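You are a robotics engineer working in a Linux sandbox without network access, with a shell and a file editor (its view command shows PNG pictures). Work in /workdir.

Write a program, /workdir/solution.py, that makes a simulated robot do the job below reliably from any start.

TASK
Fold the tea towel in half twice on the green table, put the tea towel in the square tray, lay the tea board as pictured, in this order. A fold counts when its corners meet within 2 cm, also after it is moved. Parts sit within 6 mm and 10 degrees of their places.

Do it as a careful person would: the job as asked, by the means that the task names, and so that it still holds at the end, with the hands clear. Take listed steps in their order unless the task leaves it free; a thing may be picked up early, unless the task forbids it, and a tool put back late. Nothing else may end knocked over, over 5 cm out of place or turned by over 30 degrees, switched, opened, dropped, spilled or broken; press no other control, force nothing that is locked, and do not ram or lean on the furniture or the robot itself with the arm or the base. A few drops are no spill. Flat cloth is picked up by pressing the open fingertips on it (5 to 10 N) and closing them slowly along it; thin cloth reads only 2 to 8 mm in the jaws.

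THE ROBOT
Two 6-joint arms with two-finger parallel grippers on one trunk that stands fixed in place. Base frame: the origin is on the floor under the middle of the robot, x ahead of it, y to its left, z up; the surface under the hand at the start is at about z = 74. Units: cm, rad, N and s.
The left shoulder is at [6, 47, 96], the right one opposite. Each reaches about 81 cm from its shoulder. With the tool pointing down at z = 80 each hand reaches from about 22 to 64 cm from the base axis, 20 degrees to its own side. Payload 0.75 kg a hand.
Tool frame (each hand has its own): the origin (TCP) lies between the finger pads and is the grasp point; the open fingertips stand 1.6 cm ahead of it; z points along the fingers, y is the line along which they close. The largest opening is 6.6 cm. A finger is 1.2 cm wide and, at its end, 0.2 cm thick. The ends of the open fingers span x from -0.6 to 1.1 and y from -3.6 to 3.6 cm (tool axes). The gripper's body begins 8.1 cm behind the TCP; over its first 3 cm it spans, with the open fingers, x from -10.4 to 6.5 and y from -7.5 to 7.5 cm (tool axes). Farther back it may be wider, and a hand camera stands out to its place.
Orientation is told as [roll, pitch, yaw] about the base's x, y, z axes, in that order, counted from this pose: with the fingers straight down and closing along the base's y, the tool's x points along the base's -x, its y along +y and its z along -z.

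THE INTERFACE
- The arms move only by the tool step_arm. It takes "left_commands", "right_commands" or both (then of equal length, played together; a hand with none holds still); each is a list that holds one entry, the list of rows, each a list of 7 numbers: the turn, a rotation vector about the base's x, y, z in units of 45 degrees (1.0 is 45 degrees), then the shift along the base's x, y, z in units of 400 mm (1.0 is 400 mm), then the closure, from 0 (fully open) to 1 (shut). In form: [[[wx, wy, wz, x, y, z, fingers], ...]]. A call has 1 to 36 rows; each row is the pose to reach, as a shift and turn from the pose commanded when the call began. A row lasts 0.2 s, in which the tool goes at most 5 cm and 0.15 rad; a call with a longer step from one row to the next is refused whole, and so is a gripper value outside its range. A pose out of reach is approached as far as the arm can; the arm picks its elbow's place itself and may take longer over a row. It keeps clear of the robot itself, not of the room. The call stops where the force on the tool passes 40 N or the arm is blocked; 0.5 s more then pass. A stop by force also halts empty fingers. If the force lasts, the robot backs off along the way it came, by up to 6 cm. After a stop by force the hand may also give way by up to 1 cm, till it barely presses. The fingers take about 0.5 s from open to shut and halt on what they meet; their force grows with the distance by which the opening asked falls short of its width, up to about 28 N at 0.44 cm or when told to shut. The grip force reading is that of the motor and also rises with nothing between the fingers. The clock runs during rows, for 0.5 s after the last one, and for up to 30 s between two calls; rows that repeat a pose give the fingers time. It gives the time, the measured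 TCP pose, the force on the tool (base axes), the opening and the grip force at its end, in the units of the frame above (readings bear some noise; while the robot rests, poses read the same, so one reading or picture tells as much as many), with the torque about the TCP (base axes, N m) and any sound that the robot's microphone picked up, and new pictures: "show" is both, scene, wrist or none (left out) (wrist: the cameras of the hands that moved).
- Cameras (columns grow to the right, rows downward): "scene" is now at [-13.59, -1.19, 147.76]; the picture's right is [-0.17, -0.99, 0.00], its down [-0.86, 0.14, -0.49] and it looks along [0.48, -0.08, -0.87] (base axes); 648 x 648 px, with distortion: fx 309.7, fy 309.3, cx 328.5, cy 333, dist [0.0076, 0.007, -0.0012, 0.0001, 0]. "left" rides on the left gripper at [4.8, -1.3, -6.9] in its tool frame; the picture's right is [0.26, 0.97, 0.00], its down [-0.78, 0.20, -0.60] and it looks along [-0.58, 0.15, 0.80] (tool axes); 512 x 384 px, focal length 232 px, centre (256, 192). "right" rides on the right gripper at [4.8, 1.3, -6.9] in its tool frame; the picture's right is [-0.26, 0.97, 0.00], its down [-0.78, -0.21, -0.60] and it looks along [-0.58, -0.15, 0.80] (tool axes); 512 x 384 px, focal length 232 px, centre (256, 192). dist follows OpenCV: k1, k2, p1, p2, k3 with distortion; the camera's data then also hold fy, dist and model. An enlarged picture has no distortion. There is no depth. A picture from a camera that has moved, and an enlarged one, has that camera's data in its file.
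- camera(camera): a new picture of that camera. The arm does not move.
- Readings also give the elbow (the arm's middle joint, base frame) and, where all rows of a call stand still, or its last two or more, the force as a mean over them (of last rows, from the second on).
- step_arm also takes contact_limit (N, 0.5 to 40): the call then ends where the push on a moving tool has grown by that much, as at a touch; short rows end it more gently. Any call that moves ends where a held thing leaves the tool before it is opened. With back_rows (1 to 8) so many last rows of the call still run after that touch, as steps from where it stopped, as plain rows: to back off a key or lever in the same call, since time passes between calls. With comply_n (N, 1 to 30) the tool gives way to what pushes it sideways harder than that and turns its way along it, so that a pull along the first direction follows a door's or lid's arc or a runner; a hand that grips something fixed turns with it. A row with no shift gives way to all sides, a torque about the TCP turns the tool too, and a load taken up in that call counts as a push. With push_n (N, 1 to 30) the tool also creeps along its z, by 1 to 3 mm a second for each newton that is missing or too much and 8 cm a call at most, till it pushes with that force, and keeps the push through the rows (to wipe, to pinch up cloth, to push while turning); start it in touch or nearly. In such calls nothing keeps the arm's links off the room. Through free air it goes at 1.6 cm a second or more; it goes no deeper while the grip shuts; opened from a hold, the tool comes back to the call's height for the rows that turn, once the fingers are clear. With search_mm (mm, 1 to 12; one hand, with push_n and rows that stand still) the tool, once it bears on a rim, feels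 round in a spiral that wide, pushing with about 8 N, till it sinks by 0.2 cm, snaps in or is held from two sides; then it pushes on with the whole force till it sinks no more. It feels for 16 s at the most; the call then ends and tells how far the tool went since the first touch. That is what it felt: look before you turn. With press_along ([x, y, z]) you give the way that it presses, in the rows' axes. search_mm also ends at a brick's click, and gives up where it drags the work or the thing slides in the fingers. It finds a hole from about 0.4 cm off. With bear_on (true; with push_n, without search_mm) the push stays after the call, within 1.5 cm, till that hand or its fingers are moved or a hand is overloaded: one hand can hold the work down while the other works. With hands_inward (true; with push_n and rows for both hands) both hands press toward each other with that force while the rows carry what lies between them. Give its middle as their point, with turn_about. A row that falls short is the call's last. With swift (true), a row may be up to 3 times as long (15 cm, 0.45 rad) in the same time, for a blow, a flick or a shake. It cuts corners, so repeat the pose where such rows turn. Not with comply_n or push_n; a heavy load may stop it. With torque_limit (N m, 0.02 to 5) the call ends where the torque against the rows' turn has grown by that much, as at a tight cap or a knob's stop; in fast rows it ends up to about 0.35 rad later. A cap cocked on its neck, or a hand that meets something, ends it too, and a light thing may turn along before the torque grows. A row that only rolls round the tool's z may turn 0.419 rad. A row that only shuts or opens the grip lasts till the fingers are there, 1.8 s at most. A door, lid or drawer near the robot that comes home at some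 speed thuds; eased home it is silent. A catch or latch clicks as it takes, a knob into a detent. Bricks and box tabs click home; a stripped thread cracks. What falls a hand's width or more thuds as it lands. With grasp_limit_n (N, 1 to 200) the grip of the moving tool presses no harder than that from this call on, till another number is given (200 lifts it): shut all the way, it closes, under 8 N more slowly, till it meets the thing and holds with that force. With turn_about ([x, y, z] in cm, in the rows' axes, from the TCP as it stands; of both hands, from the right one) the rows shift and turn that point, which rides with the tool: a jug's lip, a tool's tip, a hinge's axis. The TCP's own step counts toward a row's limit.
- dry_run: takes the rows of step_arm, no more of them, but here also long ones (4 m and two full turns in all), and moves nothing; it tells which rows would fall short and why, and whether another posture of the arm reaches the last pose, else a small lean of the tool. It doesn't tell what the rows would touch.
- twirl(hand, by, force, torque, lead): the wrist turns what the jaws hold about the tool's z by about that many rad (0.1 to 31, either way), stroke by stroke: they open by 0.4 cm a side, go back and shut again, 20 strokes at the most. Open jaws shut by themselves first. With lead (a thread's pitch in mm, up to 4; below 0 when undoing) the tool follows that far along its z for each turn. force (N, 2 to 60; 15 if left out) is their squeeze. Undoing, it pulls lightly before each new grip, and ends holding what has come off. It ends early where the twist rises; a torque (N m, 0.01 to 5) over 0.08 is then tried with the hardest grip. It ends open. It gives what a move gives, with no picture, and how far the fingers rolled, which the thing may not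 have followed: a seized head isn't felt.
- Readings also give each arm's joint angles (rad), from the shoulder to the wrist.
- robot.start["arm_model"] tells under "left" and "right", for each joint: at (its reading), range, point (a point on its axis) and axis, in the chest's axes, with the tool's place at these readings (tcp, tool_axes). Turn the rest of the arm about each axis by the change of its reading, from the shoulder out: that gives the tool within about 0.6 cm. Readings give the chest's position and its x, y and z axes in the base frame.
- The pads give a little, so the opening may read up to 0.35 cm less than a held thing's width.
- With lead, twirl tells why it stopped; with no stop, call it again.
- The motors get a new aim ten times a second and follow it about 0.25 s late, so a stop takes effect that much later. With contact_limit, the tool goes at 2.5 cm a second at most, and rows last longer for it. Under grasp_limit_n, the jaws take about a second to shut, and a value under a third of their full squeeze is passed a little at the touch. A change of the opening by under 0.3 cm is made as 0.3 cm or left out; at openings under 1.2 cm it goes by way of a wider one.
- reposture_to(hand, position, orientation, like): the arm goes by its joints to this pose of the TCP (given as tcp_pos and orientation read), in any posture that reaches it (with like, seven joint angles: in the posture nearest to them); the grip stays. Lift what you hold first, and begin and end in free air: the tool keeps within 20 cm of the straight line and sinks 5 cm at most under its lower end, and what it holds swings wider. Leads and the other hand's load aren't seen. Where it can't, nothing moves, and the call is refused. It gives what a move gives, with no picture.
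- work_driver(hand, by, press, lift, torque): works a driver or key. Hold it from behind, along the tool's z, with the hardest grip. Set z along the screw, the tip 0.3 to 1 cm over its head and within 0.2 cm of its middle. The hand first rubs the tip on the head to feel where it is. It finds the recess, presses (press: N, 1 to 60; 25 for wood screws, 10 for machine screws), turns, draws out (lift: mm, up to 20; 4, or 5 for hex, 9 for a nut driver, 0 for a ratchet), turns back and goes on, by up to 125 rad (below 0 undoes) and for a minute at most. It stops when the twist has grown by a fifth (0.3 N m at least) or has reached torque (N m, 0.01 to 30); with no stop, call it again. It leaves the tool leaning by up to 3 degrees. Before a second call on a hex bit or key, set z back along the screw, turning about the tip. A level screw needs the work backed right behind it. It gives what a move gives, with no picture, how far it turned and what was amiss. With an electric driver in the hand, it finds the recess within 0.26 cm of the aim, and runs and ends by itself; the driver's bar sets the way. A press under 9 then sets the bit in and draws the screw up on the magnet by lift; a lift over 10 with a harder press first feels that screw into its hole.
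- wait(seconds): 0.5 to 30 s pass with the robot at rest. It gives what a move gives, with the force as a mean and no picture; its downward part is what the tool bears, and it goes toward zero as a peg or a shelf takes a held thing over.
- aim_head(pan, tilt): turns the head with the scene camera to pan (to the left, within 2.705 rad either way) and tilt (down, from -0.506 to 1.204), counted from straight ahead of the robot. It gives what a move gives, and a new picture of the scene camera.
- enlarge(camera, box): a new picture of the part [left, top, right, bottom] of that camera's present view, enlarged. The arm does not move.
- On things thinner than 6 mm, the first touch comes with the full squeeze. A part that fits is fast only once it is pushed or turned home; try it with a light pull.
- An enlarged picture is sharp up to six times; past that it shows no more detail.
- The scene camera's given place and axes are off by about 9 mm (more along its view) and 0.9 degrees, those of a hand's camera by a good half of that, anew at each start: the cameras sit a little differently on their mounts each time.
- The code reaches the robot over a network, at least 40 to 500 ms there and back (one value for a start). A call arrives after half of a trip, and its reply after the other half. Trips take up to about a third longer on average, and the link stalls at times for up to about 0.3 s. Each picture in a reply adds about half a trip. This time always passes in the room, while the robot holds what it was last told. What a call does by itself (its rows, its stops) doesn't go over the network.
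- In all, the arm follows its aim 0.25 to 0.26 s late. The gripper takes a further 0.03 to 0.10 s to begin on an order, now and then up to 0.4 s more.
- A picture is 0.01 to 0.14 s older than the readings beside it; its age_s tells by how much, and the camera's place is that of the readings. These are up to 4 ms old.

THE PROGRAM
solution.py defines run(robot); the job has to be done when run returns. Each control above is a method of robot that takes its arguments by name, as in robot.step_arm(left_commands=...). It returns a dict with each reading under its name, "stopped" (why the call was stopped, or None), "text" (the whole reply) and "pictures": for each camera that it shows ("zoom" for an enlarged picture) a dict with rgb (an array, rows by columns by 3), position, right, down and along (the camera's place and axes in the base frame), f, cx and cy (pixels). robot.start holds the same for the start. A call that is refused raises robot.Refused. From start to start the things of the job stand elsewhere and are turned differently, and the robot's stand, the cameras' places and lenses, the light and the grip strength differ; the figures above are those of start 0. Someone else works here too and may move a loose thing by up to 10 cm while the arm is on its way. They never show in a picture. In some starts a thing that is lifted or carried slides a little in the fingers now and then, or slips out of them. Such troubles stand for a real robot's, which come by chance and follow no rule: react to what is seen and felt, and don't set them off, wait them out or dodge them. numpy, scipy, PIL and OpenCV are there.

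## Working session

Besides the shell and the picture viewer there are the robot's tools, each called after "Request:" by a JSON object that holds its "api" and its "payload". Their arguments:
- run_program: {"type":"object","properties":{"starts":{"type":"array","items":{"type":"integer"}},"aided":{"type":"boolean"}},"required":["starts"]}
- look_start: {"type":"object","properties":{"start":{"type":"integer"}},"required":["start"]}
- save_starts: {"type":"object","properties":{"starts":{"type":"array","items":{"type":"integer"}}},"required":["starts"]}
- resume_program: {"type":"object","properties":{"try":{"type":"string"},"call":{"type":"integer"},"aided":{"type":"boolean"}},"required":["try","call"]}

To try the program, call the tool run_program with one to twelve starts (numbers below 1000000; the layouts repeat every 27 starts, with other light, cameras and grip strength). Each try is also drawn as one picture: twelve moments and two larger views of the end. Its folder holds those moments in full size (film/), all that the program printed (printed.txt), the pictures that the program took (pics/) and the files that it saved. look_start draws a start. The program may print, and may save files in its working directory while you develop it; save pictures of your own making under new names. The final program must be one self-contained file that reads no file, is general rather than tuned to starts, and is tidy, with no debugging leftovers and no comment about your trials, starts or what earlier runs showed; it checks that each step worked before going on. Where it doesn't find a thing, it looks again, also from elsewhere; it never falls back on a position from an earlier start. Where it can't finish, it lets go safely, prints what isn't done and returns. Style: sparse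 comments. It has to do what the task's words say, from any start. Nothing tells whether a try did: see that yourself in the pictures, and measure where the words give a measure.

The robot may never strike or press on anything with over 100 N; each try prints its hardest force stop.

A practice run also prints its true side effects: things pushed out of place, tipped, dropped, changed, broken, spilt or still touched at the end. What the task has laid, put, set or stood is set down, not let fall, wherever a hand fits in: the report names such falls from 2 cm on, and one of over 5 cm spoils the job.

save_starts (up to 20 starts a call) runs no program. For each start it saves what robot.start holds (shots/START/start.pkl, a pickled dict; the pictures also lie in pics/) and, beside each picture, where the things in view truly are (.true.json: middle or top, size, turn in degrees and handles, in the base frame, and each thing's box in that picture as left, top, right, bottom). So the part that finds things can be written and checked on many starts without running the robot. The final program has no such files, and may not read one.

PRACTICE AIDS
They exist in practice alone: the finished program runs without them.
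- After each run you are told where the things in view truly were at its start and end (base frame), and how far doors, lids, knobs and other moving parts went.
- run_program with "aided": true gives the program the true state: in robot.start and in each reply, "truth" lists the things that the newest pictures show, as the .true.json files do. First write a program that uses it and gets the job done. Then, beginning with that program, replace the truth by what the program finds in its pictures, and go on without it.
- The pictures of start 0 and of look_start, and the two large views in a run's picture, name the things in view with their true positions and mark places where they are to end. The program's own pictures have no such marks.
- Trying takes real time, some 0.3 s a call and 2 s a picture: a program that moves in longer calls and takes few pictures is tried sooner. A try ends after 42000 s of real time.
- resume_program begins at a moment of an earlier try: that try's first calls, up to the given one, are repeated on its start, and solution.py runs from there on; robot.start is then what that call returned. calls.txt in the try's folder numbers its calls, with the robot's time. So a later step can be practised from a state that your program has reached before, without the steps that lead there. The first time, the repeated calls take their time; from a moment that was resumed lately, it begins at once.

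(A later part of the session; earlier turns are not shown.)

```bash
cd /workdir; cat src/g_cloth.py; sed -n 1,330p src/h_folder.py
```

```text
# ---------------------------------------------------------------- seeing the towel

TOWEL = 28.5
CHECK = 3.45
PACE = 0.25


def printed(u, v):
    """How dark the checks are at places on the towel, counted from its white corner."""
    first, second = (np.clip(0.5 + (0.775 - np.abs((w + 0.45) % CHECK - CHECK / 2)) / 0.2, 0, 1) for w in (u, v))
    return first + second + 1.2 * first * second


def standardised(samples):
    return unit(samples - samples.mean(-1, keepdims=True))


def patch(along, across, step=0.2):
    return Grid((along[0], across[0]), (along[1] + 0.01, across[1] + 0.01), step).xy.reshape(-1, 2)


def left_of(direction):
    return np.stack([-direction[..., 1], direction[..., 0]], -1)


def crossing(first, second):
    """Where two lines meet, each given as a point and a normal."""
    return np.linalg.solve([first[1], second[1]], [first[0] @ first[1], second[0] @ second[1]])


class Cloth:
    """The towel seen from above: its outline, counter-clockwise, and where that is hem and corner."""

    def __init__(self, view, centre, floor, others, ground):
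        self.grid = grid = Grid(centre[:2] - 30, centre[:2] + 30, 0.1)
        red, light, blue = np.moveaxis(grid.rectify(view, view.levels, floor + 0.1), -1, 0)
        self.ink = blue - red - light
        self.mask = towel_patch(view, grid, others, ground[MAP.index(grid.xy)], floor + 0.1)
        if not self.mask.any():
            raise Trouble("the towel is not in sight")
        contours = cv2.findContours(np.uint8(self.mask.T), cv2.RETR_EXTERNAL, cv2.CHAIN_APPROX_NONE)[0]
        points = grid.low + grid.step * max(contours, key=len)[::-1, 0]
        points = ndimage.gaussian_filter1d(points, 1.5, axis=0, mode="wrap")
        way = np.cumsum(norm(points - np.roll(points, 1, 0)))
        self.outline = np.stack([np.interp(np.arange(way[0], way[-1], PACE), way, v) for v in points.T], 1)
        self.tangents = unit(ndimage.gaussian_filter1d(self.outline, 1 / PACE, axis=0, order=1, mode="wrap"))
        self.middle, self.area = grid.xy[self.mask].mean(0), self.mask.sum() * grid.step ** 2

    def likeness(self, origins, directions, points, patterns):
        """How well patches laid at origins along directions match each pattern, at best over small turns and shifts."""
        best = -1.0
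        for angle in (-0.14, -0.07, 0.0, 0.07, 0.14):
            along = heading(angle_of(directions) + angle)[:, None]
            for shift in (-0.15, 0.0, 0.15):
                xy = origins[:, None] + points[:, :1] * along + (points[:, 1:] + shift) * left_of(along)
                seen = sample(self.ink, (xy - self.grid.low)[..., ::-1] / self.grid.step)
                best = np.maximum(best, standardised(seen) @ standardised(patterns).T)
        return best

    @cached_property
    def hems(self):
        """For each point of the outline, its likeness to the towel's white hem and to its blue one."""
        points = patch((-1.9, 1.9), (0.15, 2.95))
        u, v = points.T
        patterns = [printed(u + phase, depth) for depth in (v, TOWEL - v) for phase in np.arange(16) * CHECK / 16]
        return self.likeness(self.outline, self.tangents, points, np.array(patterns)).reshape(-1, 2, 16).max(-1)

    @cached_property
    def tips(self):
        """The outline's sharp points as (index, turn of the outline there, likeness to a corner of the towel)."""
        arm = int(2.2 / PACE)
        onward, back = (unit(np.roll(self.outline, -k, 0) - self.outline) for k in (arm, -arm))
        bend = wrap(angle_of(onward) - angle_of(-back))
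        index = np.flatnonzero((bend > 0.7) & (bend == ndimage.maximum_filter1d(bend, 2 * arm + 1, mode="wrap")))
        points = patch((0.15, 3.0), (0.15, 3.0))
        u, v = points.T
        patterns = np.array([printed(a, b) for a in (u, TOWEL - u) for b in (v, TOWEL - v)])
        along = heading(angle_of(onward + back)[index] - np.pi / 4)
        match = np.max([self.likeness(self.outline[index] + shift * along, along, points, patterns)
                        for shift in (-0.3, -0.15, 0.0)], (0, 2))
        return list(zip(index, bend[index], match))

    def pairs(self, crosswise=0.0):
        """Pairs of outline points to lift the towel by, the best first: (worth, first, second, known to be taut).

        Points on a hem are better than points on a fold, and best if they lie on the same hem.
        Pairs that lie one ahead of the other are worth so much more as crosswise says.
        """
        count, likeness, kind = len(self.outline), self.hems.max(1), self.hems.argmax(1)
        corners, tips = (np.array([index for index, _, match in self.tips if match > least], int) for least in (0.9, 0.72))
        cramped = 4 - np.min(cdist(self.outline, self.outline[tips]), 1, initial=4)
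        first, second = np.mgrid[:count:2, :count:2].reshape(2, -1)
        chord, steps = self.outline[second] - self.outline[first], (second - first) % count
        length, hem = norm(chord), np.clip((likeness - 0.72) / 0.18, 0, 1)
        askew = sum(np.abs(wrap(angle_of(self.tangents[index]) - angle_of(chord))) for index in (first, second))
        hemmed = np.cumsum(np.tile(likeness > 0.85, 2)) * PACE
        hemmed = hemmed[first + steps] - hemmed[first]
        same = ((kind[first] == kind[second]) & (steps * PACE < 27)
                & np.all((corners - first[:, None]) % count > steps[:, None], 1))
        straight = np.clip(1.2 - askew, 0, 1)
        alone = 5 * hem - 1.2 * cramped
        worth = (0.5 * np.minimum(length, 41 - length) + alone[first] + alone[second]
                 + same * hem[first] * hem[second] * (3 + straight * (5 + 0.3 * np.minimum(hemmed, 20))))
        for start, end in zip(corners, np.roll(corners, -1)):
            whole = (end - start) % count
            if norm(self.outline[end] - self.outline[start]) > max(TOWEL - 3.5, whole * PACE - 3.5):
                worth += 6 * ((first - start) % count + steps < whole)
        worth += crosswise * unit(chord)[:, 0] ** 2
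        worth[(length < 8) | (length > 26) | (2 * steps > count)] = -np.inf
        taut = same & (straight == 1) & (hemmed > length - 2)
        while worth.max(initial=-np.inf) > -np.inf:
            best = np.argmax(worth)
            yield worth[best], first[best], second[best], taut[best]
            worth[np.abs(first - first[best]) + np.abs(second - second[best]) < 2.5 / PACE] = -np.inf

    def side(self, outward, low=-0.35, high=0.35):
        """A line along part of the side that faces a direction, as a point and its outward normal."""
        ahead, aside = self.outline @ outward, self.outline @ left_of(outward)
        share = (aside - aside.min()) / np.ptp(aside) - 0.5
        facing = (share > low) & (share < high) & (self.tangents @ left_of(outward) > 0.7)
        points = self.outline[facing & (ahead > np.max(ahead[facing], initial=-np.inf) - 3)]
        if len(points) < 6:
            raise Trouble("the towel has no straight side")
        dx, dy, x, y = cv2.fitLine(np.float32(points), cv2.DIST_L1, 0, 0.01, 0.01)[:, 0].astype(float)
        normal = np.array([dy, -dx])
        return np.array([x, y]), normal * np.sign(normal @ outward)

    @cached_property
    def corners(self):
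        """Where the four sides meet: near left, near right, far right, far left."""
        yaw = wrap(4 * enclosing_box(self.outline)[0][2]) / 4
        sides = [self.side(heading(yaw + quarter * np.pi / 2)) for quarter in (1, 2, 3, 0)]
        return np.array([crossing(sides[k], sides[(k + 1) % 4]) for k in range(4)])

    def end(self, sense):
        """The left and the right corner of the near (-1) or the far (1) end, from the sides right next to them."""
        ahead = heading(wrap(4 * enclosing_box(self.outline)[0][2]) / 4)
        hem = self.side(sense * ahead, -0.42, 0.42)
        return [crossing(hem, self.side(side * left_of(ahead), *sorted(-side * sense * np.array([0.12, 0.45])))) for side in (1, -1)]

    @cached_property
    def ends(self):
        """For each of the corners, the tip of the outline near it that is most like a corner of the towel."""
        index, _, match = map(np.array, zip(*self.tips))
        return self.outline[index[np.argmax(match - 0.08 * cdist(self.corners, self.outline[index]), 1)]]

    @property
    def is_open(self):
        """Whether it lies spread out but for some pleats."""
        return self.area > 0.76 * TOWEL ** 2 and norm(self.ends - np.roll(self.ends, 1, 0)).min() > TOWEL - 9

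    @cached_property
    def ears(self):
        """The corners that are turned over."""
        if not self.is_open:
            return []
        index, _, match = map(np.array, zip(*self.tips))
        lack = cdist(self.corners, self.outline)
        return [k for k in range(4) if 0.85 < lack[k].min() < 6.5 and not np.any((match > 0.88) & (lack[k, index] < 3.5))]

    def flaws(self, width, length):
        """How far the sides differ from a rectangle's, how far the outline strays, and the worst lack at a corner."""
        corners = self.corners
        sides = np.roll(corners, -1, 0) - corners
        inside = np.min([(self.outline - corner) @ left_of(unit(side)) for corner, side in zip(corners, sides)], 0)
        lack = [norm(self.outline - corner).min() for corner in corners]
        return norm(sides) - [width, length, width, length], np.abs(inside).max(), max(lack)

    def beyond(self, point, outward):
        """How far the side that runs near a point lies beyond it."""
        ahead, aside = ((self.outline - point) @ np.c_[outward, left_of(outward)]).T
        near = ahead[(np.abs(aside) < 2.5) & (np.abs(ahead) < 4)]
        return np.median(near) if len(near) else 0.0

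    def evenness(self):
        """The worst local likeness of the top face to one even pattern of checks."""
        inside = shrunk(self.mask, 12)
        ink = (self.ink - self.ink[inside].mean()) * inside
        yaw = enclosing_box(self.outline)[0][2]
        pattern = 0.0
        for axis in (yaw, yaw + np.pi / 2):
            waves = np.exp(2j * np.pi / CHECK * self.grid.xy[inside] @ heading(axis + np.arange(-0.2, 0.21, 0.02)).T)
            parts = ink[inside] @ waves
            pattern += np.real(waves * np.conj(parts))[:, np.argmax(np.abs(parts))]
        model = np.zeros(ink.shape)
        model[inside] = pattern
        both, first, second = (self.grid.ring_mean(image, 0, 2.6)[inside] for image in (ink * model, ink ** 2, model ** 2))
        return np.min(both / np.sqrt(first * second))

    def whiteness(self, outward):
        """Near 1 if the side that faces a direction is the white hem, near -1 if the opposite one is."""
        facing = self.tangents @ left_of(outward)
        white, blue = np.maximum(self.hems - 0.75, 0).T
        return np.tanh(np.sum((white - blue) * np.sign(facing) * (np.abs(facing) > 0.9)) / 3)

    def halfway(self, near, far, inward):
        """The middle of a side: there a white stripe ends, as counted from the white hem."""
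        along, shifts = unit(far - near), np.arange(-1.7, 1.71, 0.05)
        points = (near + far) / 2 + shifts[:, None] * along
        xy = points[:, None] + np.arange(0.6, 4, 0.1)[:, None] * inward
        rise = np.mean(self.grid.read(self.ink, xy + 0.15 * along) - self.grid.read(self.ink, xy - 0.15 * along), 1)
        middle = points[np.argmax((np.abs(rise) + self.whiteness(-along) * rise) * np.exp(-shifts ** 2 / 3))]
        rim = self.outline[np.argmin(norm(self.outline - middle))]
        return middle + ((rim - middle) @ inward) * inward

    def middle_line(self):
        """The middles of the left and the right side, and the direction from the one to the other."""
        near_left, near_right, far_right, far_left = self.corners
        across = unit(near_right + far_right - near_left - far_left)
        return [self.halfway(near_left, far_left, across), self.halfway(near_right, far_right, -across)], across


# ---------------------------------------------------------------- handling the towel

PAD = np.array([0.5, 0.0, TIP])
SIDE = {"left": 1, "right": -1}
AHEAD = np.array([1.0, 0.0])
PRESSING = {"press_along": [0, 0, -1]}
PITCHES = np.radians([0, 12, 22, 30, 36, 42, 48, 54, -12, -22, -30])
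DRIFT = 0.6
INSET = 3.6
V = {"flap": 2.8, "narrow": 4.9, "depth": 2.0, "flat": 1.2, "apart": 0.5, "bias": 0.6,
     "flap2": 5.3, "narrow2": 4.6, "depth2": 2.4, "lateral": 0.0, "square": 1}
RIDGE_INSET = 1.9
SCOOP_PITCH, SCOOP_ROLL, SCOOP_JAWS = 0.75, 1.45, 3.8
TWIST = 1.9


def touching(point, axes):
    return point - axes @ PAD, axes


def holding(hand, xy, height, yaw, lean=np.zeros(2)):
    """The pose with the fingertips at a point, leant along a vector and as much farther out as the reach needs."""
    point = at(xy, TABLE + height)
    leans = lean + np.arange(0, 1.3, 0.01)[:, None] * heading(bearing(hand, point))
    fingers = at(unit(leans) * np.sin(norm(leans))[:, None], -np.cos(norm(leans)))
    stretch = norm(point - (HAND_LENGTH + TIP) * fingers - SHOULDER[hand])
    lean = leans[np.argmin(np.maximum(stretch - 2 * norm(leans), 56.6))]
    return touching(point, tool(yaw, norm(lean), angle_of(lean)))


def clamping(xy, height, yaw, pitch, roll):
    """The pose with the shut fingertips at a point, pointing along the yaw and rolled about themselves."""
    axes = tool(yaw, pitch, yaw) @ rz(roll)
    return at(xy, TABLE + height) - TIP * axes[:, 2], axes


def hand_gap(step):
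    left, right = (position + gripper_points(4.0)[0] @ axes.T for position, axes in step.values())
    return cdist(left, right).min()


def inward_lean(span):
    """How far two hands have to lean toward each other to pinch a span apart without touching."""
    return np.clip(1.0 - 0.034 * span, 0.25, 0.75)


def blend(first, last, part):
    return first + part * (last - first)


@dataclass
class Grip:
    """A place to pinch the cloth. The fingers close across the yaw and lean along it."""
    xy: np.ndarray
    yaw: float
    pitch: float = 0.0
    tilt: float = 0.0
    floor: float = TABLE
    roll: float = 0.0

    def pose(self, height=0.0):
        axes = turn(self.tilt * at(heading(self.yaw), 0.0)) @ tool(self.yaw, self.pitch, self.yaw) @ rz(self.roll)
        return touching(at(self.xy, self.floor + height + 0.6 * abs(np.sin(self.pitch))), axes)

    @property
    def lean(self):
        return self.pitch * heading(self.yaw)

    def moved(self, shift):
        return replace(self, xy=self.xy + shift)

    def inside(self, hand, depth):
        """The place of a finger in the arch that this grip has raised, some way inside the border."""
        return self.xy + (depth - RIDGE_INSET) * heading(self.yaw) - 0.2 * SIDE[hand] * left_of(heading(self.yaw))

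    def scooping(self, hand, depth, width):
        """This grip rolled over its far finger, which then lies on the table in line with the arch."""
        rolled = replace(self, roll=-SIDE[hand] * SCOOP_ROLL)
        middle = at(self.inside(hand, depth), TABLE - 0.3) + rolled.pose()[1] @ (PAD - [0, SIDE[hand] * width / 2, TIP])
        return replace(rolled, xy=middle[:2], floor=middle[2])


def poses(grips, height=0.0):
    return {hand: grip.pose(height) for hand, grip in grips.items()}


def together(left, right, gap=2.8):
    """Join the costed grips of two hands into pairs that keep clear of each other, the best first."""
    pairs = sorted(((a + b, {"left": one, "right": two}) for a, one in left for b, two in right), key=lambda pair: pair[0])
    return (pair for pair in pairs if hand_gap(poses(pair[1])) > gap)


class Folder:
    """Spreads the towel, folds it twice and lays it in the tray."""

    def __init__(self, rig, scene, porter):
        self.rig, self.scene, self.porter = rig, scene, porter
        self.place = scene.folding_place()
        self.home = self.place - 2.3 * AHEAD
        elbow_room = np.array([self.place[0] - 7, max(self.place[1], -5), 0])
        self.zone = within(at(self.place, 0.0), FOLDING_SIZE, MAP.xy) | within(elbow_room, np.array([22, 30]), MAP.xy)
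        self.room = self.free = self.edge = None

    def prepare(self, area=False):
        """Look over the table, clear the folding place and see how the towel lies."""
        self.scene.survey()
        self.porter.clear(self.zone | area)
        self.map_room()
        if not self.scene.towel.any():
            raise Trouble("the towel is not in sight")
        outline = MAP.outline(self.scene.towel)
        return self.look(outline, floor=self.scene.floor(outline.mean(0)))

    def map_room(self):
        heights = self.scene.heights(towel=0)
        self.room = Room(heights)
        self.free = MAP.distance_to((heights > TABLE) | ~self.scene.ground)
        self.edge = self.scene.front_edge(self.place[1])

    def crowding(self, middle, size):
        """What it costs to let the towel cover a rectangle that comes near other things or the table's edge."""
        return 5 * max(0, 1.5 - self.free[within(at(middle, 0.0), np.array(size), MAP.xy)].min()) ** 2

    def look(self, points, margin=3.0, floor=TABLE):
        view = self.rig.look("scene", at(points, floor), margin)
        middle = (np.min(points, 0) + np.max(points, 0)) / 2
        return Cloth(view, middle, floor, grown(self.scene.pixels_of_things(view), 3), self.scene.ground)

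    def effort(self, steps, opening=4.0, apart=2.4, twist=1.0):
        """What a series of poses of one or both hands costs; infinite if one is blocked or out of reach."""
        worst = max(strain(hand, *pose, twist) for step in steps for hand, pose in step.items())
        if worst > 1:
            return np.inf
        spare = min(self.room.spare(*pose, opening) for step in steps for pose in step.values())
        gap = min(hand_gap(step) for step in steps) if len(steps[0]) == 2 else np.inf
        if spare < 0.1 or gap < apart:
            return np.inf
        return 1.5 * worst ** 2 + 3 * max(0, 1 - spare) + 0.5 * max(0, 4 - gap)

    def grips_at(self, hand, xy, yaw, turns=(0.0,), pitches=PITCHES, tilt=0.0, floor=TABLE):
        """The ways to pinch at a point with their costs, the best first."""
        grips = [(Grip(xy, yaw + turned, pitch, tilt, floor), 1.5 * abs(turned) + abs(pitch)) for turned in turns for pitch in pitches]
        ways = [(cost + self.effort([{hand: grip.pose()}]), grip) for grip, cost in grips]
        return sorted((way for way in ways if way[0] < np.inf), key=lambda way: way[0])

    def follow(self, steps, **options):
        """Go through poses; tells whether that went undisturbed."""
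        return not self.rig.move({hand: [(*step[hand], None) for step in steps] for hand in steps[0]}, **options)

    def lift(self, steps):
        """Go through poses after a pinch. The first one takes the pressure off, so that the others are met."""
        return self.follow(steps[:1], speed=1.5) and self.follow(steps[1:], speed=2.5, spin=0.09)

    def tips(self, hand):
        position, axes = self.rig.pose(hand)
        return position + axes @ PAD

    def holds(self, hand):
        return self.rig.closure[hand] == 1 and 0.08 < self.rig.opening(hand) < 2.0

    def hover(self, grips, width):
        near = all(norm(self.rig.position(hand) - grip.pose()[0]) < 8 for hand, grip in grips.items())
        self.rig.move({hand: [(*grip.pose(height), width) for height in (15, 4)[near:]] for hand, grip in grips.items()})

    def press(self, grips, push):
        """Bring the fingertips down on the cloth; tells whether nothing was in the way."""
        aims = {hand: replace(grip, xy=grip.xy - DRIFT * heading(bearing(hand, grip.xy))) for hand, grip in grips.items()}
        if not all(self.follow([poses(aims, height)], rows=2) for height in (2, 0.7)):
            return False
        self.rig.move({hand: [(None, None, None)] for hand in grips}, rows=5, push_n=push, **PRESSING)
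        return all(self.tips(hand)[2] < grip.floor + 2.6 for hand, grip in grips.items())

    def press_true(self, grips, push):
        """Press on the cloth, again with a better aim if the fingertips came down beside their places."""
        rig, aims = self.rig, dict(grips)
        for left in (2, 1, 0):
            if not self.press(aims, push):
                return False
            misses = {hand: self.tips(hand)[:2] - grips[hand].xy for hand in aims}
            aims = {hand: replace(aim, xy=aim.xy - 0.8 * misses[hand]) for hand, aim in aims.items()
                    if np.hypot(misses[hand] @ left_of(heading(aim.yaw)), 0.5 * misses[hand] @ heading(aim.yaw)) > 0.22}
            if not aims or not left:
                return True
            self.follow([{hand: (rig.position(hand) + 3 * UP, rig.axes(hand)) for hand in aims}], rows=2)

    def gather(self, grips, narrow):
        """Press the open fingertips on the cloth and close them part way; gives the grips on the arch that this raises."""
        rig = self.rig
        self.hover(grips, JAW)
        if not self.press_true(grips, 6.0):
            return None
        before = {hand: self.tips(hand)[:2] for hand in grips}
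        rig.move({hand: [(None, None, narrow)] for hand in grips}, rows=5, push_n=6.0, grasp_limit_n=200, **PRESSING)
        return {hand: replace(grip, xy=grip.xy + self.tips(hand)[:2] - before[hand]) for hand, grip in grips.items()}

    def pinch(self, grips, width, least=0.08, attempts=3):
        """Press the open fingertips on the cloth and close them, till they hold at least some thickness."""
        rig = self.rig
        self.hover(grips, width)
        empty = grips
        for attempt in range(attempts):
            if not self.press(empty, 6.0 + attempt):
                return False
            for _ in range(3):
                if not rig.move({hand: [(None, None, 0.0)] for hand in empty}, rows=int(2 + 1.2 * width), push_n=6.0 + attempt, grasp_limit_n=200, **PRESSING):
                    break
            empty = {hand: grip for hand, grip in empty.items() if not self.holds(hand) or rig.opening(hand) < least}
            if not empty:
                break
            rig.move({hand: [(rig.position(hand) + 3 * UP, None, None), (None, None, width + 0.4 * (attempt + 1))]
                      for hand in empty}, rows=2)
        return not empty

    def release(self, hands, width=3.0, sweep=np.zeros(2)):
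        """Open the fingers, moving by sweep meanwhile, and take the hands away."""
        rig = self.rig
        dips = {hand: width / 2 * abs(rig.axes(hand)[2, 1]) for hand in hands}
        rig.move({hand: [(rig.position(hand) + at(sweep, dips[hand]), None, width)] for hand in hands}, rows=4)
        self.leave(hands)

    def unpinch(self, sweep):
        """Open the fingers while they press on the cloth and sweep on, which irons out what they held."""
        rig = self.rig
        ends = {hand: rig.position(hand) + at(sweep, 0.0) for hand in HANDS}
        low = [hand for hand in HANDS if self.tips(hand)[2] < TABLE + 2
               and self.room.spare(ends[hand] - (self.tips(hand)[2] - TABLE - 0.5) * UP, rig.axes(hand), 4.0) > 0.3]
        if len(low) < 2:
            rig.move({hand: [(None, None, 3.0)] for hand in HANDS if hand not in low}, rows=4)
        if low:
            rig.move({hand: [(None, None, None)] for hand in low}, rows=4, push_n=3.0, **PRESSING)
            rig.move({hand: [(ends[hand] + (rig.position(hand) - ends[hand]) * UP, None, 4.0)] for hand in low},
                     rows=6, push_n=3.0, **PRESSING)
        self.leave(HANDS)

    def leave(self, hands):
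        rig = self.rig
        rig.move({hand: [(rig.position(hand) + 3 * UP - 3 * rig.axes(hand)[:, 2], None, None)] for hand in hands}, rows=2)
        rig.park()

    def put_down(self):
        """Lay down whatever the hands still hold, on the folding place."""
        rig = self.rig
        hands = [hand for hand in HANDS if self.holds(hand)]
        if len(hands) == 1 and self.tips(hands[0])[2] > TABLE + 8:
            rig.park([other(hands[0])])
            return self.trail(hands[0])
        if hands:
            rig.move({hand: [(rig.position(hand) - max(self.tips(hand)[2] - TABLE - 2, 0) * UP, None, None)]
                      for hand in hands}, speed=2.5)
        return self.release(HANDS)

    # ------------------------------------------------------------ spreading

    def fetch(self, cloth):
        """Press on the crumpled towel and slide it to where both hands reach all round it."""
        goal = np.array([self.place[0] + 1, np.clip(0, self.place[1] - 5, self.place[1] + 5)])
        ways = [(cost + self.effort([{hand: replace(grip, xy=goal).pose()}]), hand, grip) for hand in HANDS
                for cost, grip in self.grips_at(hand, cloth.middle, bearing(hand, cloth.middle), (0.0, -0.3, 0.3))[:4]]
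        cost, hand, grip = min(ways, key=lambda way: way[0], default=(np.inf,) * 3)
        if cost == np.inf or norm(goal - cloth.middle) < 4:
            return False
        self.hover({hand: grip}, JAW)
        if self.press({hand: grip}, 3.0):
            self.rig.go(hand, at(goal - cloth.middle, 0.0) + self.rig.position(hand), speed=1.0, push_n=3.0, **PRESSING)
        self.leave([hand])
        return True

    def trail(self, hand):
        """Let the towel hang from one hand and draw it out across the folding place."""
        yaw = bearing(hand, self.place)
        lift = [{hand: holding(hand, blend(self.tips(hand)[:2], self.place, 0.7), 33, yaw)}]
        strokes = [[{hand: holding(hand, self.place + along * direction, height, yaw)}
                    for along, height in ((-12, 38), (-12, 38), (-9, 29), (-1, 19), (7, 9), (11, 4), (11, 1.5))]
                   for direction in heading(np.arange(0.4, 6.3, np.pi / 4))]
        if self.follow(lift, speed=3):
            self.follow(min(strokes, key=self.effort), speed=2.2)
        self.release([hand])

    def spread_by_one(self, cloth, attempt):
        """Draw the towel out by a corner, or by what looks most like one."""
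        ways = []
        for index, bend, match in cloth.tips:
            xy = cloth.outline[index] + (4.5 if match > 0.9 else 2.5) * left_of(cloth.tangents[index])
            for hand in HANDS:
                for cost, grip in self.grips_at(hand, xy, bearing(hand, xy), (0.0, -0.6, 0.6))[:1]:
                    ways.append((0.1 * cost - match - 0.1 * bend - 0.3 * (match > 0.9), hand, grip))
        if not ways:
            raise Trouble("the towel is out of reach")
        _, hand, grip = sorted(ways, key=lambda way: way[0])[attempt % 3 % len(ways)]
        if self.pinch({hand: grip}, 3.6):
            above = holding(hand, blend(grip.xy, cloth.middle, 0.6), 18, grip.yaw, grip.lean)
            self.follow([{hand: grip.pose(4)}, {hand: above}], speed=2.5)
        self.put_down()

    def hanging(self, ahead, height, span, tilt=0.0):
        """Both hands holding the towel across the folding place, some way ahead of its middle."""
        return {hand: holding(hand, self.place + [ahead, side * span / 2], height, -side * np.pi / 2,
                              [tilt, -side * inward_lean(span)]) for hand, side in SIDE.items()}

    def lifting(self, grips, middle):
        """From the pinches up to where the towel hangs free, across the folding place."""
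        centre = (grips["left"].xy + grips["right"].xy) / 2
        chord = grips["left"].xy - grips["right"].xy
        span, spin = norm(chord) - 0.6, wrap(np.pi / 2 - angle_of(chord))
        steps = [poses(grips, 3)]
        for xy, height, part in ((blend(centre, middle, 0.3), 10, 0.05), (blend(centre, middle, 0.7), 18, 0.2),
                                 (blend(middle, self.place, 0.2), 24, 0.4), (blend(middle, self.place, 0.5), 28, 0.6),
                                 (blend(middle, self.place, 0.8), 30, 0.8), (self.place, 30, 1.0)):
            across = heading(angle_of(chord) + part * spin)
            steps.append({})
            for hand, side in SIDE.items():
                grip = grips[hand]
                yaw = grip.yaw + part * (spin + wrap(-side * np.pi / 2 - spin - grip.yaw))
                lean = blend(grip.lean, -side * inward_lean(span) * across, min(1, 2 * part))
                steps[-1][hand] = holding(hand, xy + side * span / 2 * across, height, yaw, lean)
        return steps

    def raised(self, step):
        """A step with each hand lifted a little where it would touch something."""
        rises = np.arange(0, 3.6, 0.5)
        return {hand: (position + next((rise for rise in rises if self.room.spare(position + rise * UP, axes, 3.0) > 0.3), 0) * UP, axes)
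                for hand, (position, axes) in step.items()}

    def laying(self, span, sense):
        """The cost and the poses of a stroke that lays the hanging towel down, as long as the hands reach.

        Coming down, the hands point onward and go back a little, so that the hem does not get under the towel.
        """
```

```bash
cd /workdir; sed -n 331,780p src/h_folder.py
```

```text
        drop = TOWEL - INSET - 1.7
        parts = np.array([0, 0, 0.04, 0.17, 0.35, 0.58, 0.78, 0.9, 1.03, 1.02, 0.96])
        heights = (drop + 5, drop + 5, drop + 2.8, drop, drop - 3.7, drop - 8.2, 10.5, 7.5, 4.2, 2.2, 0.9)
        tilts = sense * np.array([0, 0, 0, 0, 0, 0.15, 0.35, 0.55, 0.7, 0.65, 0.1])
        edge = self.edge - self.place[0]
        ends = sense * np.array([-17, 9.3])
        best = np.inf, None
        for shift, share in product((0, 1.5, 3, 4.5, 7, 10), (1.0, 0.5)):
            first, last = np.maximum(ends - shift, np.minimum(ends, edge + (0.5 if sense > 0 else 8.5)))
            level = [self.hanging(ahead, height, span, tilt)
                     for ahead, height, tilt in zip(blend(first, last, parts), heights, share * tilts)]
            steps = list(map(self.raised, level))
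            cost = self.effort(steps, 3.0) + 0.2 * shift + 0.6 * (np.ptp(ends) - abs(last - first)) + 3 * (1 - share)
            cost += 0.6 * sum(steps[-1][hand][0][2] - level[-1][hand][0][2] for hand in HANDS)
            best = (cost, steps) if cost < best[0] else best
            if best[0] < 0.2 * shift + 1.5:
                break
        return best

    def plan_spreading(self, cloth, flip=False, crosswise=0.0):
        """The best way to lift the towel with both hands: the grips, the sense of the stroke, whether it is taut."""
        @cache
        def ways(hand, index, sector):
            xy = cloth.outline[index] + INSET * left_of(cloth.tangents[index])
            return self.grips_at(hand, xy, sector * 0.05, (0.0, -0.25, 0.25, -0.5, 0.5))[:16]

        strokes = {sense: self.laying(18.0, sense)[0] + 2.5 * (sense < 0) for sense in (1, -1)}
        best, plan = -np.inf, None
        for worth, first, second, taut in islice(cloth.pairs(crosswise), 120):
            if worth < best + 2:
                break
            along = angle_of(cloth.outline[second] - cloth.outline[first])
            yaws = along + np.clip(wrap(angle_of(cloth.tangents[[first, second]]) - along), -0.5, 0.5) + [0, np.pi]
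            for side, hands in ((1, HANDS[::-1]), (-1, HANDS)):
                if side * np.sin(along) < -0.35:
                    continue
                sense = -side if flip else side
                choices = {hand: ways(hand, index, round(yaw / 0.05)) for hand, index, yaw in zip(hands, (first, second), yaws)}
                for cost, grips in islice(together(**choices), 3):
                    cost += self.effort(self.lifting(grips, cloth.middle), 0.5) + strokes[sense] - min(strokes.values())
                    if worth - cost > best:
                        best, plan = worth - cost, (grips, sense, taut)
        return plan

    def span(self):
        return norm(self.tips("left") - self.tips("right"))

    def stretch(self):
        """Draw the hands apart till the cloth between them holds them back."""
        span = self.span()
        while span < 23 and all(map(self.holds, HANDS)):
            before = span
            stopped = not self.follow([self.hanging(0, 30, span + 2)], rows=3)
            span = self.span()
            if stopped or span < before + 1.0:
                return span - 1.0
        return span

    def spread_by_two(self, cloth, grips, sense, taut):
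        """Lift the towel with both hands and lay it down in one stroke that smooths it."""
        if self.pinch(grips, 3.4) and self.lift(self.lifting(grips, cloth.middle)):
            _, stroke = self.laying(self.span() if taut else self.stretch(), sense)
            if stroke and all(map(self.holds, HANDS)) and self.follow(stroke, speed=2.2):
                return self.unpinch(3.0 * sense * AHEAD)
        return self.put_down()

    def touches(self, hand, xy, floor=TABLE):
        """The ways to press a fingertip on a point with their costs, the best first."""
        return self.grips_at(hand, xy, bearing(hand, xy), (0.0, -0.4, 0.4, -0.8, 0.8), floor=floor)

    def slide(self, grips, shifts):
        """Press fingertips on the cloth and slide each through its shifts."""
        rig = self.rig
        self.hover(grips, 0.8)
        if self.press(grips, 3.0):
            ways = {hand: rig.position(hand) + at(np.atleast_2d(shifts[hand]), 0.0) for hand in grips}
            speed = np.clip(max(np.abs(shift).max() for shift in shifts.values()) / 10, 0.5, 1.2)
            rig.move({hand: [(point, None, None) for point in way] for hand, way in ways.items()},
                     speed=speed, push_n=3.0, **PRESSING)
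        self.leave(list(grips))

    def smooth(self, cloth, tried):
        """Pull the ends of a side apart that lie too near to each other; tells whether there is such a side."""
        ends = cloth.ends.copy()
        ends[cloth.ears] = cloth.corners[cloth.ears]
        points = ends + (2.2 + 2 * np.isin(range(4), cloth.ears))[:, None] * unit(cloth.middle - ends)
        touches = [{hand: self.touches(hand, point)[:12] for hand in HANDS} for point in points]
        plans = []
        for first, second in permutations(range(4), 2):
            slack = TOWEL - min(norm(ends[first] - ends[second]), norm(cloth.corners[first] - cloth.corners[second]) + 0.2)
            outward, side = unit(points[first] - points[second]), frozenset((first, second))
            if (first - second) % 2 == 0 or not 1.25 + 0.25 * bool(cloth.ears) < slack < tried.get(side, np.inf) - 0.3:
                continue
            for cost, grips in islice(together(touches[first]["left"], touches[second]["right"], 4.0), int(outward[1] > -0.5)):
                shifts = {hand: sense * (slack / 2 + 1.3) * outward for hand, sense in SIDE.items()}
                plans.append((0.3 * cost - slack, side, slack, grips, shifts))
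            for hand in HANDS if slack > 1.5 else ():
                for cost, grip in touches[first][hand][:1]:
                    plans.append((6 + 0.3 * cost - 0.5 * (outward @ AHEAD), side, slack, {hand: grip}, {hand: min(slack + 1, 6) * outward}))
        for _, side, slack, grips, shifts in sorted(plans, key=lambda plan: plan[0]):
            if self.effort([{hand: replace(grip, xy=grip.xy + 0.6 * shifts[hand]).pose() for hand, grip in grips.items()}], 0.8) < np.inf:
                tried[side] = slack
                self.slide(grips, shifts)
                return True
        return False

    def rub(self, cloth, ear):
        """Roll out a corner that is turned over on top, while the other hand holds the towel down."""
        corner = cloth.corners[ear]
        outward, lack = unit(corner - cloth.middle), norm(cloth.outline - corner).min()
        shift = (2 * lack + 1) * outward
        plans = []
        for hand, turned in product(HANDS, (0.0, -0.3, 0.3)):
            start, pin = corner - (2 * lack - 0.3) * outward, corner - 25 * heading(angle_of(outward) + turned)
            ways = {hand: [(cost + self.effort([{hand: replace(grip, xy=start + 0.7 * shift).pose()}], 0.8), grip)
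                           for cost, grip in self.touches(hand, start)[:25]], other(hand): self.touches(other(hand), pin)[:12]}
            plans += [(cost + 3 * abs(turned), hand, grips) for cost, grips in islice(together(**ways, gap=4.0), 1) if cost < np.inf]
        for _, hand, grips in sorted(plans, key=lambda plan: plan[0])[:1]:
            self.slide(grips, {hand: shift, other(hand): np.zeros(2)})
        return bool(plans)

    def cure(self, cloth, tried):
        """Do something against the flaws of the open towel; tells whether anything was left to try."""
        if self.smooth(cloth, tried):
            return True
        for ear in cloth.ears:
            if ear not in tried and "comb" not in tried:
                tried[ear] = 0
                if self.rub(cloth, ear):
                    return True
        if "comb" in tried or not self.comb(cloth):
            return False
        tried.clear()
        tried["comb"] = 0
        return True

    def drag(self, points, shifts):
        """Slide the whole towel by a point for each hand; tells whether the hands reach that."""
        def reachable(hand, point, way):
            ways = [(cost + self.effort([{hand: replace(grip, xy=point + shift).pose()} for shift in way], 0.8), grip)
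                    for cost, grip in self.touches(hand, point)[:25]]
            return [way for way in ways if way[0] < np.inf]

        for _, grips in islice(together(*map(reachable, HANDS, points, shifts)), 1):
            self.slide(grips, dict(zip(HANDS, shifts)))
            return True
        return False

    def swivel(self, cloth, sense):
        """Give the towel a quarter turn on the spot."""
        for share in (0.72, 0.6, 0.5):
            arms = share * (cloth.corners[[3, 1] if sense > 0 else [0, 2]] - cloth.middle)
            angles = angle_of(arms)[:, None] + sense * np.linspace(0, np.pi / 2, 6)[1:]
            if self.drag(cloth.middle + arms, norm(arms)[:, None, None] * heading(angles) - arms[:, None]):
                return True
        return False

    def comb(self, cloth):
        """Slide a hem out over the table's edge and back: the edge turns out a corner that is tucked under."""
        if not cloth.ears or min(cloth.ears) > 1 and not self.swivel(cloth, 1 if 3 in cloth.ears else -1):
            return False
        if min(cloth.ears) > 1:
            cloth = self.prepare()
        near, far = cloth.corners[:2], cloth.corners[:1:-1]
        way = min(max(x + 3.8 - self.scene.front_edge(y) for x, y in near[[k for k in cloth.ears if k < 2] or [0, 1]]), 16)
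        sides = [blend(near, near[::-1], 0.15), blend(far, far[::-1], 0.15)]
        if any(self.drag(blend(*sides, part), [[-way * AHEAD]] * 2) for part in (0.25, 0.35, 0.45)):
            cloth = self.prepare()
            far = cloth.outline[[np.argmax(cloth.outline @ [1, side]) for side in (1, -1)]]
            self.drag(far + 5 * unit(cloth.middle - far), [[(self.place[0] + 9.7 - far[:, 0].mean() + 3.5) * AHEAD]] * 2)
        return True

    def lies_flat(self, cloth, leniency):
        if cloth.area < 0.9 * TOWEL ** 2 or cloth.ears and leniency < 2:
            return False
        _, stray, lack = cloth.flaws(TOWEL, TOWEL)
        slack = TOWEL - sum(norm(points - np.roll(points, 1, 0)) for points in (cloth.ends, cloth.corners)) / 2
        return slack.max() < 1.3 * leniency and stray < 1.2 * leniency and lack < 1.3 * leniency

    def retrieve(self, cloth):
        """Take the towel back out of the tray."""
        floor = TRAY_FLOOR
        ways = [way for part in (0.0, 0.25) for point in blend(cloth.middle, cloth.corners, part)
                for way in self.grips_at("left", point, bearing("left", point), (0.0, -0.6, 0.6), floor=floor)[:1]]
        if not ways:
            raise Trouble("the towel is out of reach")
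        grip = min(ways, key=lambda way: way[0])[1]
        if self.pinch({"left": grip}, 3.6):
            self.lift([{"left": grip.pose(3)}, {"left": holding("left", grip.xy, 30, grip.yaw, grip.lean)}])
        self.put_down()

    def spread(self):
        cloth = self.prepare()
        for _ in range(3):
            if within(self.scene.tray, TRAY_SIZE, cloth.middle):
                self.retrieve(cloth)
                cloth = self.prepare()
        if cloth.area < 0.6 * TOWEL ** 2 and self.fetch(cloth):
            cloth = self.prepare()
        for attempt in range(10):
            tried = {}
            for _ in range(7):
                if self.lies_flat(cloth, 1 + 0.1 * attempt) or not cloth.is_open or not self.cure(cloth, tried):
                    break
                cloth = self.prepare()
            if self.lies_flat(cloth, 1.35 + 0.1 * attempt):
                return cloth
            plan = self.plan_spreading(cloth, bool(cloth.ears) and "comb" in tried, 8.0 * np.clip(attempt - 1, 0, 2))
            if plan:
                self.spread_by_two(cloth, *plan)
            else:
                self.spread_by_one(cloth, attempt)
            cloth = self.prepare()
        raise Trouble("the towel could not be spread")

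    # ------------------------------------------------------------ folding

    def halving(self, grips, span, strip, far, bow, tilt):
        """Lift the towel by its middle line, turn that till one hand is ahead and lay both halves down to its left."""
        near = other(far)
        centre, chord = (grips[near].xy + grips[far].xy) / 2, grips[far].xy - grips[near].xy

        def step(xy, height, part, back=0.0):
            yaw = blend(angle_of(chord), 0.0, part)
            return {hand: holding(hand, xy + SIDE[hand] * SIDE[far] * span / 2 * heading(yaw), height, yaw,
                                  blend(grips[hand].lean, bow * (hand == near) * heading(yaw), part) + [0, back])
                    for hand in HANDS}

        start = strip + [0, 14.5]
        lift = [step(centre, height, 0) for height in (3, 10, 16.5)]
        lift += [step(blend(centre, start, part), 16.5, part) for part in (*np.linspace(0.1, 1, 10), 1, 1)]
        stroke = ((13, 14.5, 0), (3.5, 10.2, 0.2), (-1, 6.4, 0.6), (-5, 3, 1), (-6.1, 1.0, 1))
        return lift, [step(strip + [0, y], height, 1, share * tilt) for y, height, share in stroke]

    def plan_halving(self, cloth, far):
        middles, across = cloth.middle_line()
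        ways = {hand: self.grips_at(hand, middle + 1.9 * SIDE[hand] * across + (0.25 - 0.15 * SIDE[far] + V["lateral"] * (hand != far)) * left_of(across),
                                    angle_of(-SIDE[far] * across)) for hand, middle in zip(HANDS, middles)}
        plans = [(np.inf,) * 3]
        for cost, grips in islice(together(**ways), 1):
            for ahead, aside in product((-2, 0, 2), np.arange(-8, 12.1, 2)):
                strip = self.home + [ahead, aside]
                later = np.mean([min(self.plan_turning(strip + [0, miss] - SQUARE[[0, 3, 2, 1]] * [28, -14.3])[0], 20)
                                 for miss in (-1, 1.5)])
                later += self.crowding(strip + [0, 3], (TOWEL, 20)) + 0.05 * abs(aside) + 0.1 * abs(ahead)
                for bow, tilt in product((0.4, 0.15), (0.6, 0.2)):
                    lift, lay = self.halving(grips, TOWEL - 3.5, strip, far, bow, tilt)
                    upright = sum(0.6 - min(axes[1, 2], 0.6) for _, axes in lay[-1].values())
                    plans.append((cost + self.effort(lift + lay, 3.0) + later - bow + 1.5 * upright, grips, (strip, far, bow, tilt)))
        return min(plans, key=lambda plan: plan[0])

    def fold_once(self, cloth):
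        cost, grips, way = self.plan_halving(cloth, "right")
        if cost > 16:
            cost, grips, way = min((cost, grips, way), self.plan_halving(cloth, "left"), key=lambda plan: plan[0])
        if cost < np.inf and self.pinch(grips, 3.6):
            lift, lay = self.halving(grips, self.span() + 0.6, *way)
            if self.lift(lift) and self.follow(lay, speed=1.8):
                return self.release(HANDS, 3.0, np.array([0, -1.3]))
        return self.put_down()

    def scoop_effort(self, grips, run=np.zeros(2)):
        steps = [{hand: grip.moved(shift).scooping(hand, depth, SCOOP_JAWS).pose() for hand, grip in grips.items()}
                 for shift, depth in ((0, -1.5), (0, 2.2), (run, 2.2))]
        return self.effort(steps, SCOOP_JAWS, 1.0, TWIST)

    def enter(self, arches, depth):
        """Slide a finger along the table into the mouth of each arch; tells whether nothing was in the way."""
        rig = self.rig
        outside, inside = ({hand: arch.scooping(hand, way, SCOOP_JAWS) for hand, arch in arches.items()} for way in (-1.5, depth))
        self.hover(outside, SCOOP_JAWS)
        if not self.press_true(outside, 3.0):
            return False
        rig.move({hand: [(at(grip.pose()[0], rig.position(hand)[2]), None, None)] for hand, grip in inside.items()},
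                 rows=7, push_n=2.0, **PRESSING)
        return self.follow([poses(inside, 0.3)], rows=2)

    def clamp(self, arches, depth, layers):
        """Close the upper fingers on the lower ones; gives where they hold, if they hold so many layers."""
        rig = self.rig
        rig.move({hand: [(*arch.scooping(hand, depth, 0.0).pose(0.4), 0.0)] for hand, arch in arches.items()}, rows=8, grasp_limit_n=200)
        if all(0.035 + 0.073 * layers < rig.opening(hand) < 0.7 for hand in arches):
            return {hand: (rig.position(hand) + TIP * rig.axes(hand)[:, 2])[:2] for hand in arches}
        return None

    def withdraw(self, hands, slope):
        """Draw the fingers back out from under the cloth."""
        rig = self.rig
        rig.move({hand: [(rig.position(hand) + 0.4 * UP, None, 1.4)] for hand in hands}, rows=2)
        rig.move({hand: [(rig.position(hand) + 4 * at(-unit(rig.axes(hand)[:2, 2]), slope), None, None)] for hand in hands}, rows=5)
        self.leave(hands)

    @staticmethod
    def mirrored(point, corners):
        """Where a point near the near end comes to lie when that end is laid on the far one."""
        near_left, near_right, far_right, far_left = corners
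        near, far = unit(near_right - near_left), unit(far_right - far_left)
        return far_left + ((point - near_left) @ near) * far - ((point - near_left) @ left_of(near)) * left_of(far)

    def turning(self, grips, starts, corners):
        """Turn the near end over like a page, with the hands a little farther apart and their other sides up."""
        ends = {hand: self.mirrored(start, corners) + [-V["bias"], SIDE[hand] * V["apart"]] for hand, start in starts.items()}
        spins = {hand: wrap(angle_of(self.mirrored(starts[hand] + heading(grip.yaw), corners) - self.mirrored(starts[hand], corners)) - grip.yaw)
                 for hand, grip in grips.items()}
        top = norm(ends["left"] - starts["left"]) / 2 - 1.2
        return [{hand: clamping(blend(starts[hand], ends[hand], part), height, grip.yaw + spins[hand] * part,
                                blend(grip.pitch, V["flat"], level), -SIDE[hand] * roll) for hand, grip in grips.items()}
                for part, height, level, roll in ((0.08, 2.8, 0.1, 1.6), (0.28, 6.5, 0.7, 2.2), (0.48, top, 1, 3.1), (0.68, top - 0.7, 1, 3.7),
                                                  (0.87, 6.0, 0.6, 4.0), (0.96, 3.4, 0.3, 4.15), (1, 1.6, 0.1, 4.2))]

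    def plan_turning(self, corners):
        """The cost of the second fold, its grips halfway along the borders, and the way from there to the near end."""
        middles = (corners[:2] + corners[:1:-1]) / 2
        near = corners[:2].mean(0) - middles.mean(0)
        across, run = left_of(unit(near)), near - V["flap"] * unit(near)
        plans = []
        for more, skew in product((0.0, 0.1, 0.2), (0.08, 0.2, 0.32)):
            grips = {hand: Grip(middle + side * RIDGE_INSET * across, angle_of(side * across) - skew * (side > 0),
                                SCOOP_PITCH - 0.05 + side * (0.05 - more)) for (hand, side), middle in zip(SIDE.items(), middles)}
            starts = {hand: grip.inside(hand, V["depth"]) + run for hand, grip in grips.items()}
            cost = self.effort([poses(grips)], JAW, 1.0, TWIST) + self.scoop_effort(grips, run)
            cost += self.effort(self.turning(grips, starts, corners), 1.0, twist=TWIST)
            plans.append((cost + 10 * more + 6 * skew, grips, run))
            if cost < 2:
                break
        return min(plans, key=lambda plan: plan[0])

    def fold_again(self, cloth):
        """Get a finger under both layers on each side, run it along to the near end, clamp that and lay it on the far one."""
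        corners = np.array([*cloth.end(-1), *cloth.end(1)[::-1]])
        cost, grips, run = self.plan_turning(corners)
        if cost == np.inf:
            return self.porter.clear(within(at(corners[2:].mean(0), 0.0), np.array([24, 50]), MAP.xy))
        arches = self.gather(grips, V["narrow"])
        if not (arches and self.follow([poses(arches, 3.5)], rows=3) and self.enter(arches, V["depth"])):
            return self.release(HANDS, SCOOP_JAWS)
        arches = {hand: arch.moved(run) for hand, arch in arches.items()}
        self.follow([{hand: arch.scooping(hand, V["depth"], SCOOP_JAWS).pose(0.3) for hand, arch in arches.items()}], speed=0.8)
        starts = self.clamp(arches, V["depth"], 2)
        if starts:
            cloth = self.look(corners)
            for end, outward in ((corners[:2], unit(run)), (corners[2:], -unit(run))):
                end += cloth.beyond(end.mean(0), outward) * outward
            *steps, last = self.turning(grips, starts, corners)
            if not (self.follow(steps, speed=1.8, spin=0.11) and self.follow([last], rows=4)):
                return self.put_down()
        return self.withdraw(HANDS, 0.35)

    def square_up(self, cloth):
        """Stretch the diagonal that makes the halves come to lie evenly on each other."""
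        pair = cloth.ends[[3, 1]]
        outward, slack = unit(pair[0] - pair[1]), TOWEL * np.sqrt(2) - norm(pair[0] - pair[1])
        if norm(pair[0] - pair[1]) > norm(cloth.ends[0] - cloth.ends[2]) + 0.6:
            return False
        both = np.array([outward, -outward])
        return any(self.drag(pair - inset * both, (slack / 2 + 1.0) * both[:, None]) for inset in (3, 5, 7))

    # ------------------------------------------------------------ into the tray

    def carrying(self, grip, start, middle, spin, aside, stroke):
        """Lift the folded towel by its border, turn it and draw it out in the tray."""
        def step(xy, height, yaw):
            ways = [clamping(xy, height, yaw, pitch, -SCOOP_ROLL) for pitch in np.arange(*np.minimum([0.5 + 0.05 * height, 0.5 + 0.1 * height], [0.75, 1.35]), 0.05)]
            return {"left": min(ways, key=lambda pose: max(strain("left", *pose, TWIST), 0.5))}

        trailing = heading(angle_of(middle - start) + spin + aside)
        end = self.scene.tray[:2] - rz(spin)[:2, :2] @ (middle - start)
        lift = [step(blend(start, middle, part), height, grip.yaw) for part, height in ((0.1, 3), (0.7, 10), (1.0, 21))]
        way = (stroke, stroke, stroke, 0.68 * stroke, 0.45 * stroke, 0.21 * stroke, 1.4, 0)
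        heights = (21, 21, 15, 11.3, 8.5, 5.3, 3.0, 1.5)
        return lift, [step(end + back * trailing, height, grip.yaw + spin) for back, height in zip(way, heights)]

    def plan_carrying(self, corners):
        """The cost and the grip of taking the folded towel next to its corners, and the way to lay it in the tray."""
        across = unit(corners[1] - corners[0])
        middle = corners[0] + TOWEL / 4 * across - 6.7 * left_of(across)
        grips = [(Grip(corners[0] + RIDGE_INSET * across - V["flap2"] * left_of(across), angle_of(across) + skew, pitch), 5 * skew - 3 * pitch)
                 for pitch in (0.75, 0.65, 0.55, 0.45) for skew in (0.0, 0.15, 0.3)]
        cost, grip = min(((self.scoop_effort({"left": grip}) + cost, grip) for grip, cost in grips), key=lambda way: way[0])
        plans = []
        for spin, aside, stroke in product(np.arange(-0.3, 1.8, 0.12), (0.0, -0.3, 0.3), (18, 15, 12)):
            way = middle, spin, aside, stroke
            lift, lay = self.carrying(grip, grip.inside("left", V["depth2"]), *way)
            fit = 1.5 * np.sin(2 * (angle_of(across) + spin - self.scene.tray[2])) ** 4 + 2 * abs(aside) + 0.2 * (18 - stroke) + 0.3 * abs(spin)
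            plans.append((cost + fit + self.effort(lift + lay, 1.4, twist=TWIST), grip, way))
        return min(plans, key=lambda plan: plan[0])

    def to_tray(self, cloth):
        """While the right hand holds an arch up, the left one takes all four layers; it lays them in the tray."""
        left, right = corners = cloth.end(1)
        cost, grip, way = self.plan_carrying(corners)
        helpers = self.grips_at("right", grip.xy + 2.4 * heading(grip.yaw), angle_of(left - right), (0.0, -0.15, 0.15), PITCHES[4:8])
        if cost == np.inf or not helpers:
            return self.porter.clear(within(at(left, 0.0), np.array([28, 50]), MAP.xy))
        helper = helpers[0][1]
        arch = self.gather({"right": helper}, V["narrow2"])
        if not arch:
            return self.leave(["right"])
        ahead = left_of(unit(right - left))
        arches = {"left": grip.moved(((arch["right"].xy - helper.xy) @ ahead) * ahead)}
        inside = self.enter(arches, V["depth2"])
        self.follow([poses(arch, 4)], rows=3)
        start = inside and self.clamp(arches, V["depth2"], 4)
        if start:
            self.rig.park(["right"])
            lift, lay = self.carrying(grip, start["left"], *way)
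            if not (self.follow(lift + lay[:2], speed=2.2, spin=0.09) and self.follow(lay[2:], speed=1.8)):
                return self.put_down()
        return self.withdraw(["left"], 0.7)

    # ------------------------------------------------------------ all in turn

    def stage(self, cloth):
        """How far the towel is: 1 folded once, 2 folded twice, 3 in the tray; 0 if it is not folded neatly."""
        try:
            sides, stray, lack = cloth.flaws(TOWEL / 2, TOWEL / 2)
        except Trouble:
            return 0
        if stray > 1.5 or lack > 1.9 or cloth.evenness() < 0.0:
            return 0
        if np.abs(sides - [0, TOWEL / 2, 0, TOWEL / 2]).max() < 1.6:
            return 1
        if np.abs(sides).max() < 2.2:
            return 2 + within(self.scene.tray, TRAY_SIZE - 13, cloth.middle)
        return 0

    def fold_and_stow(self):
        """Do one step after the other, look after each, and begin anew where the folds are not neat."""
        for _ in range(4):
            cloth = self.spread()
            if V["square"] and self.square_up(cloth):
                cloth = self.prepare()
            self.fold_once(cloth)
            for _ in range(7):
                cloth = self.prepare()
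                stage = self.stage(cloth)
                if stage == 3:
                    return
                if not stage:
                    break
                (self.fold_again if stage == 1 else self.to_tray)(cloth)
        raise Trouble("the towel could not be folded neatly and put in the tray")
```

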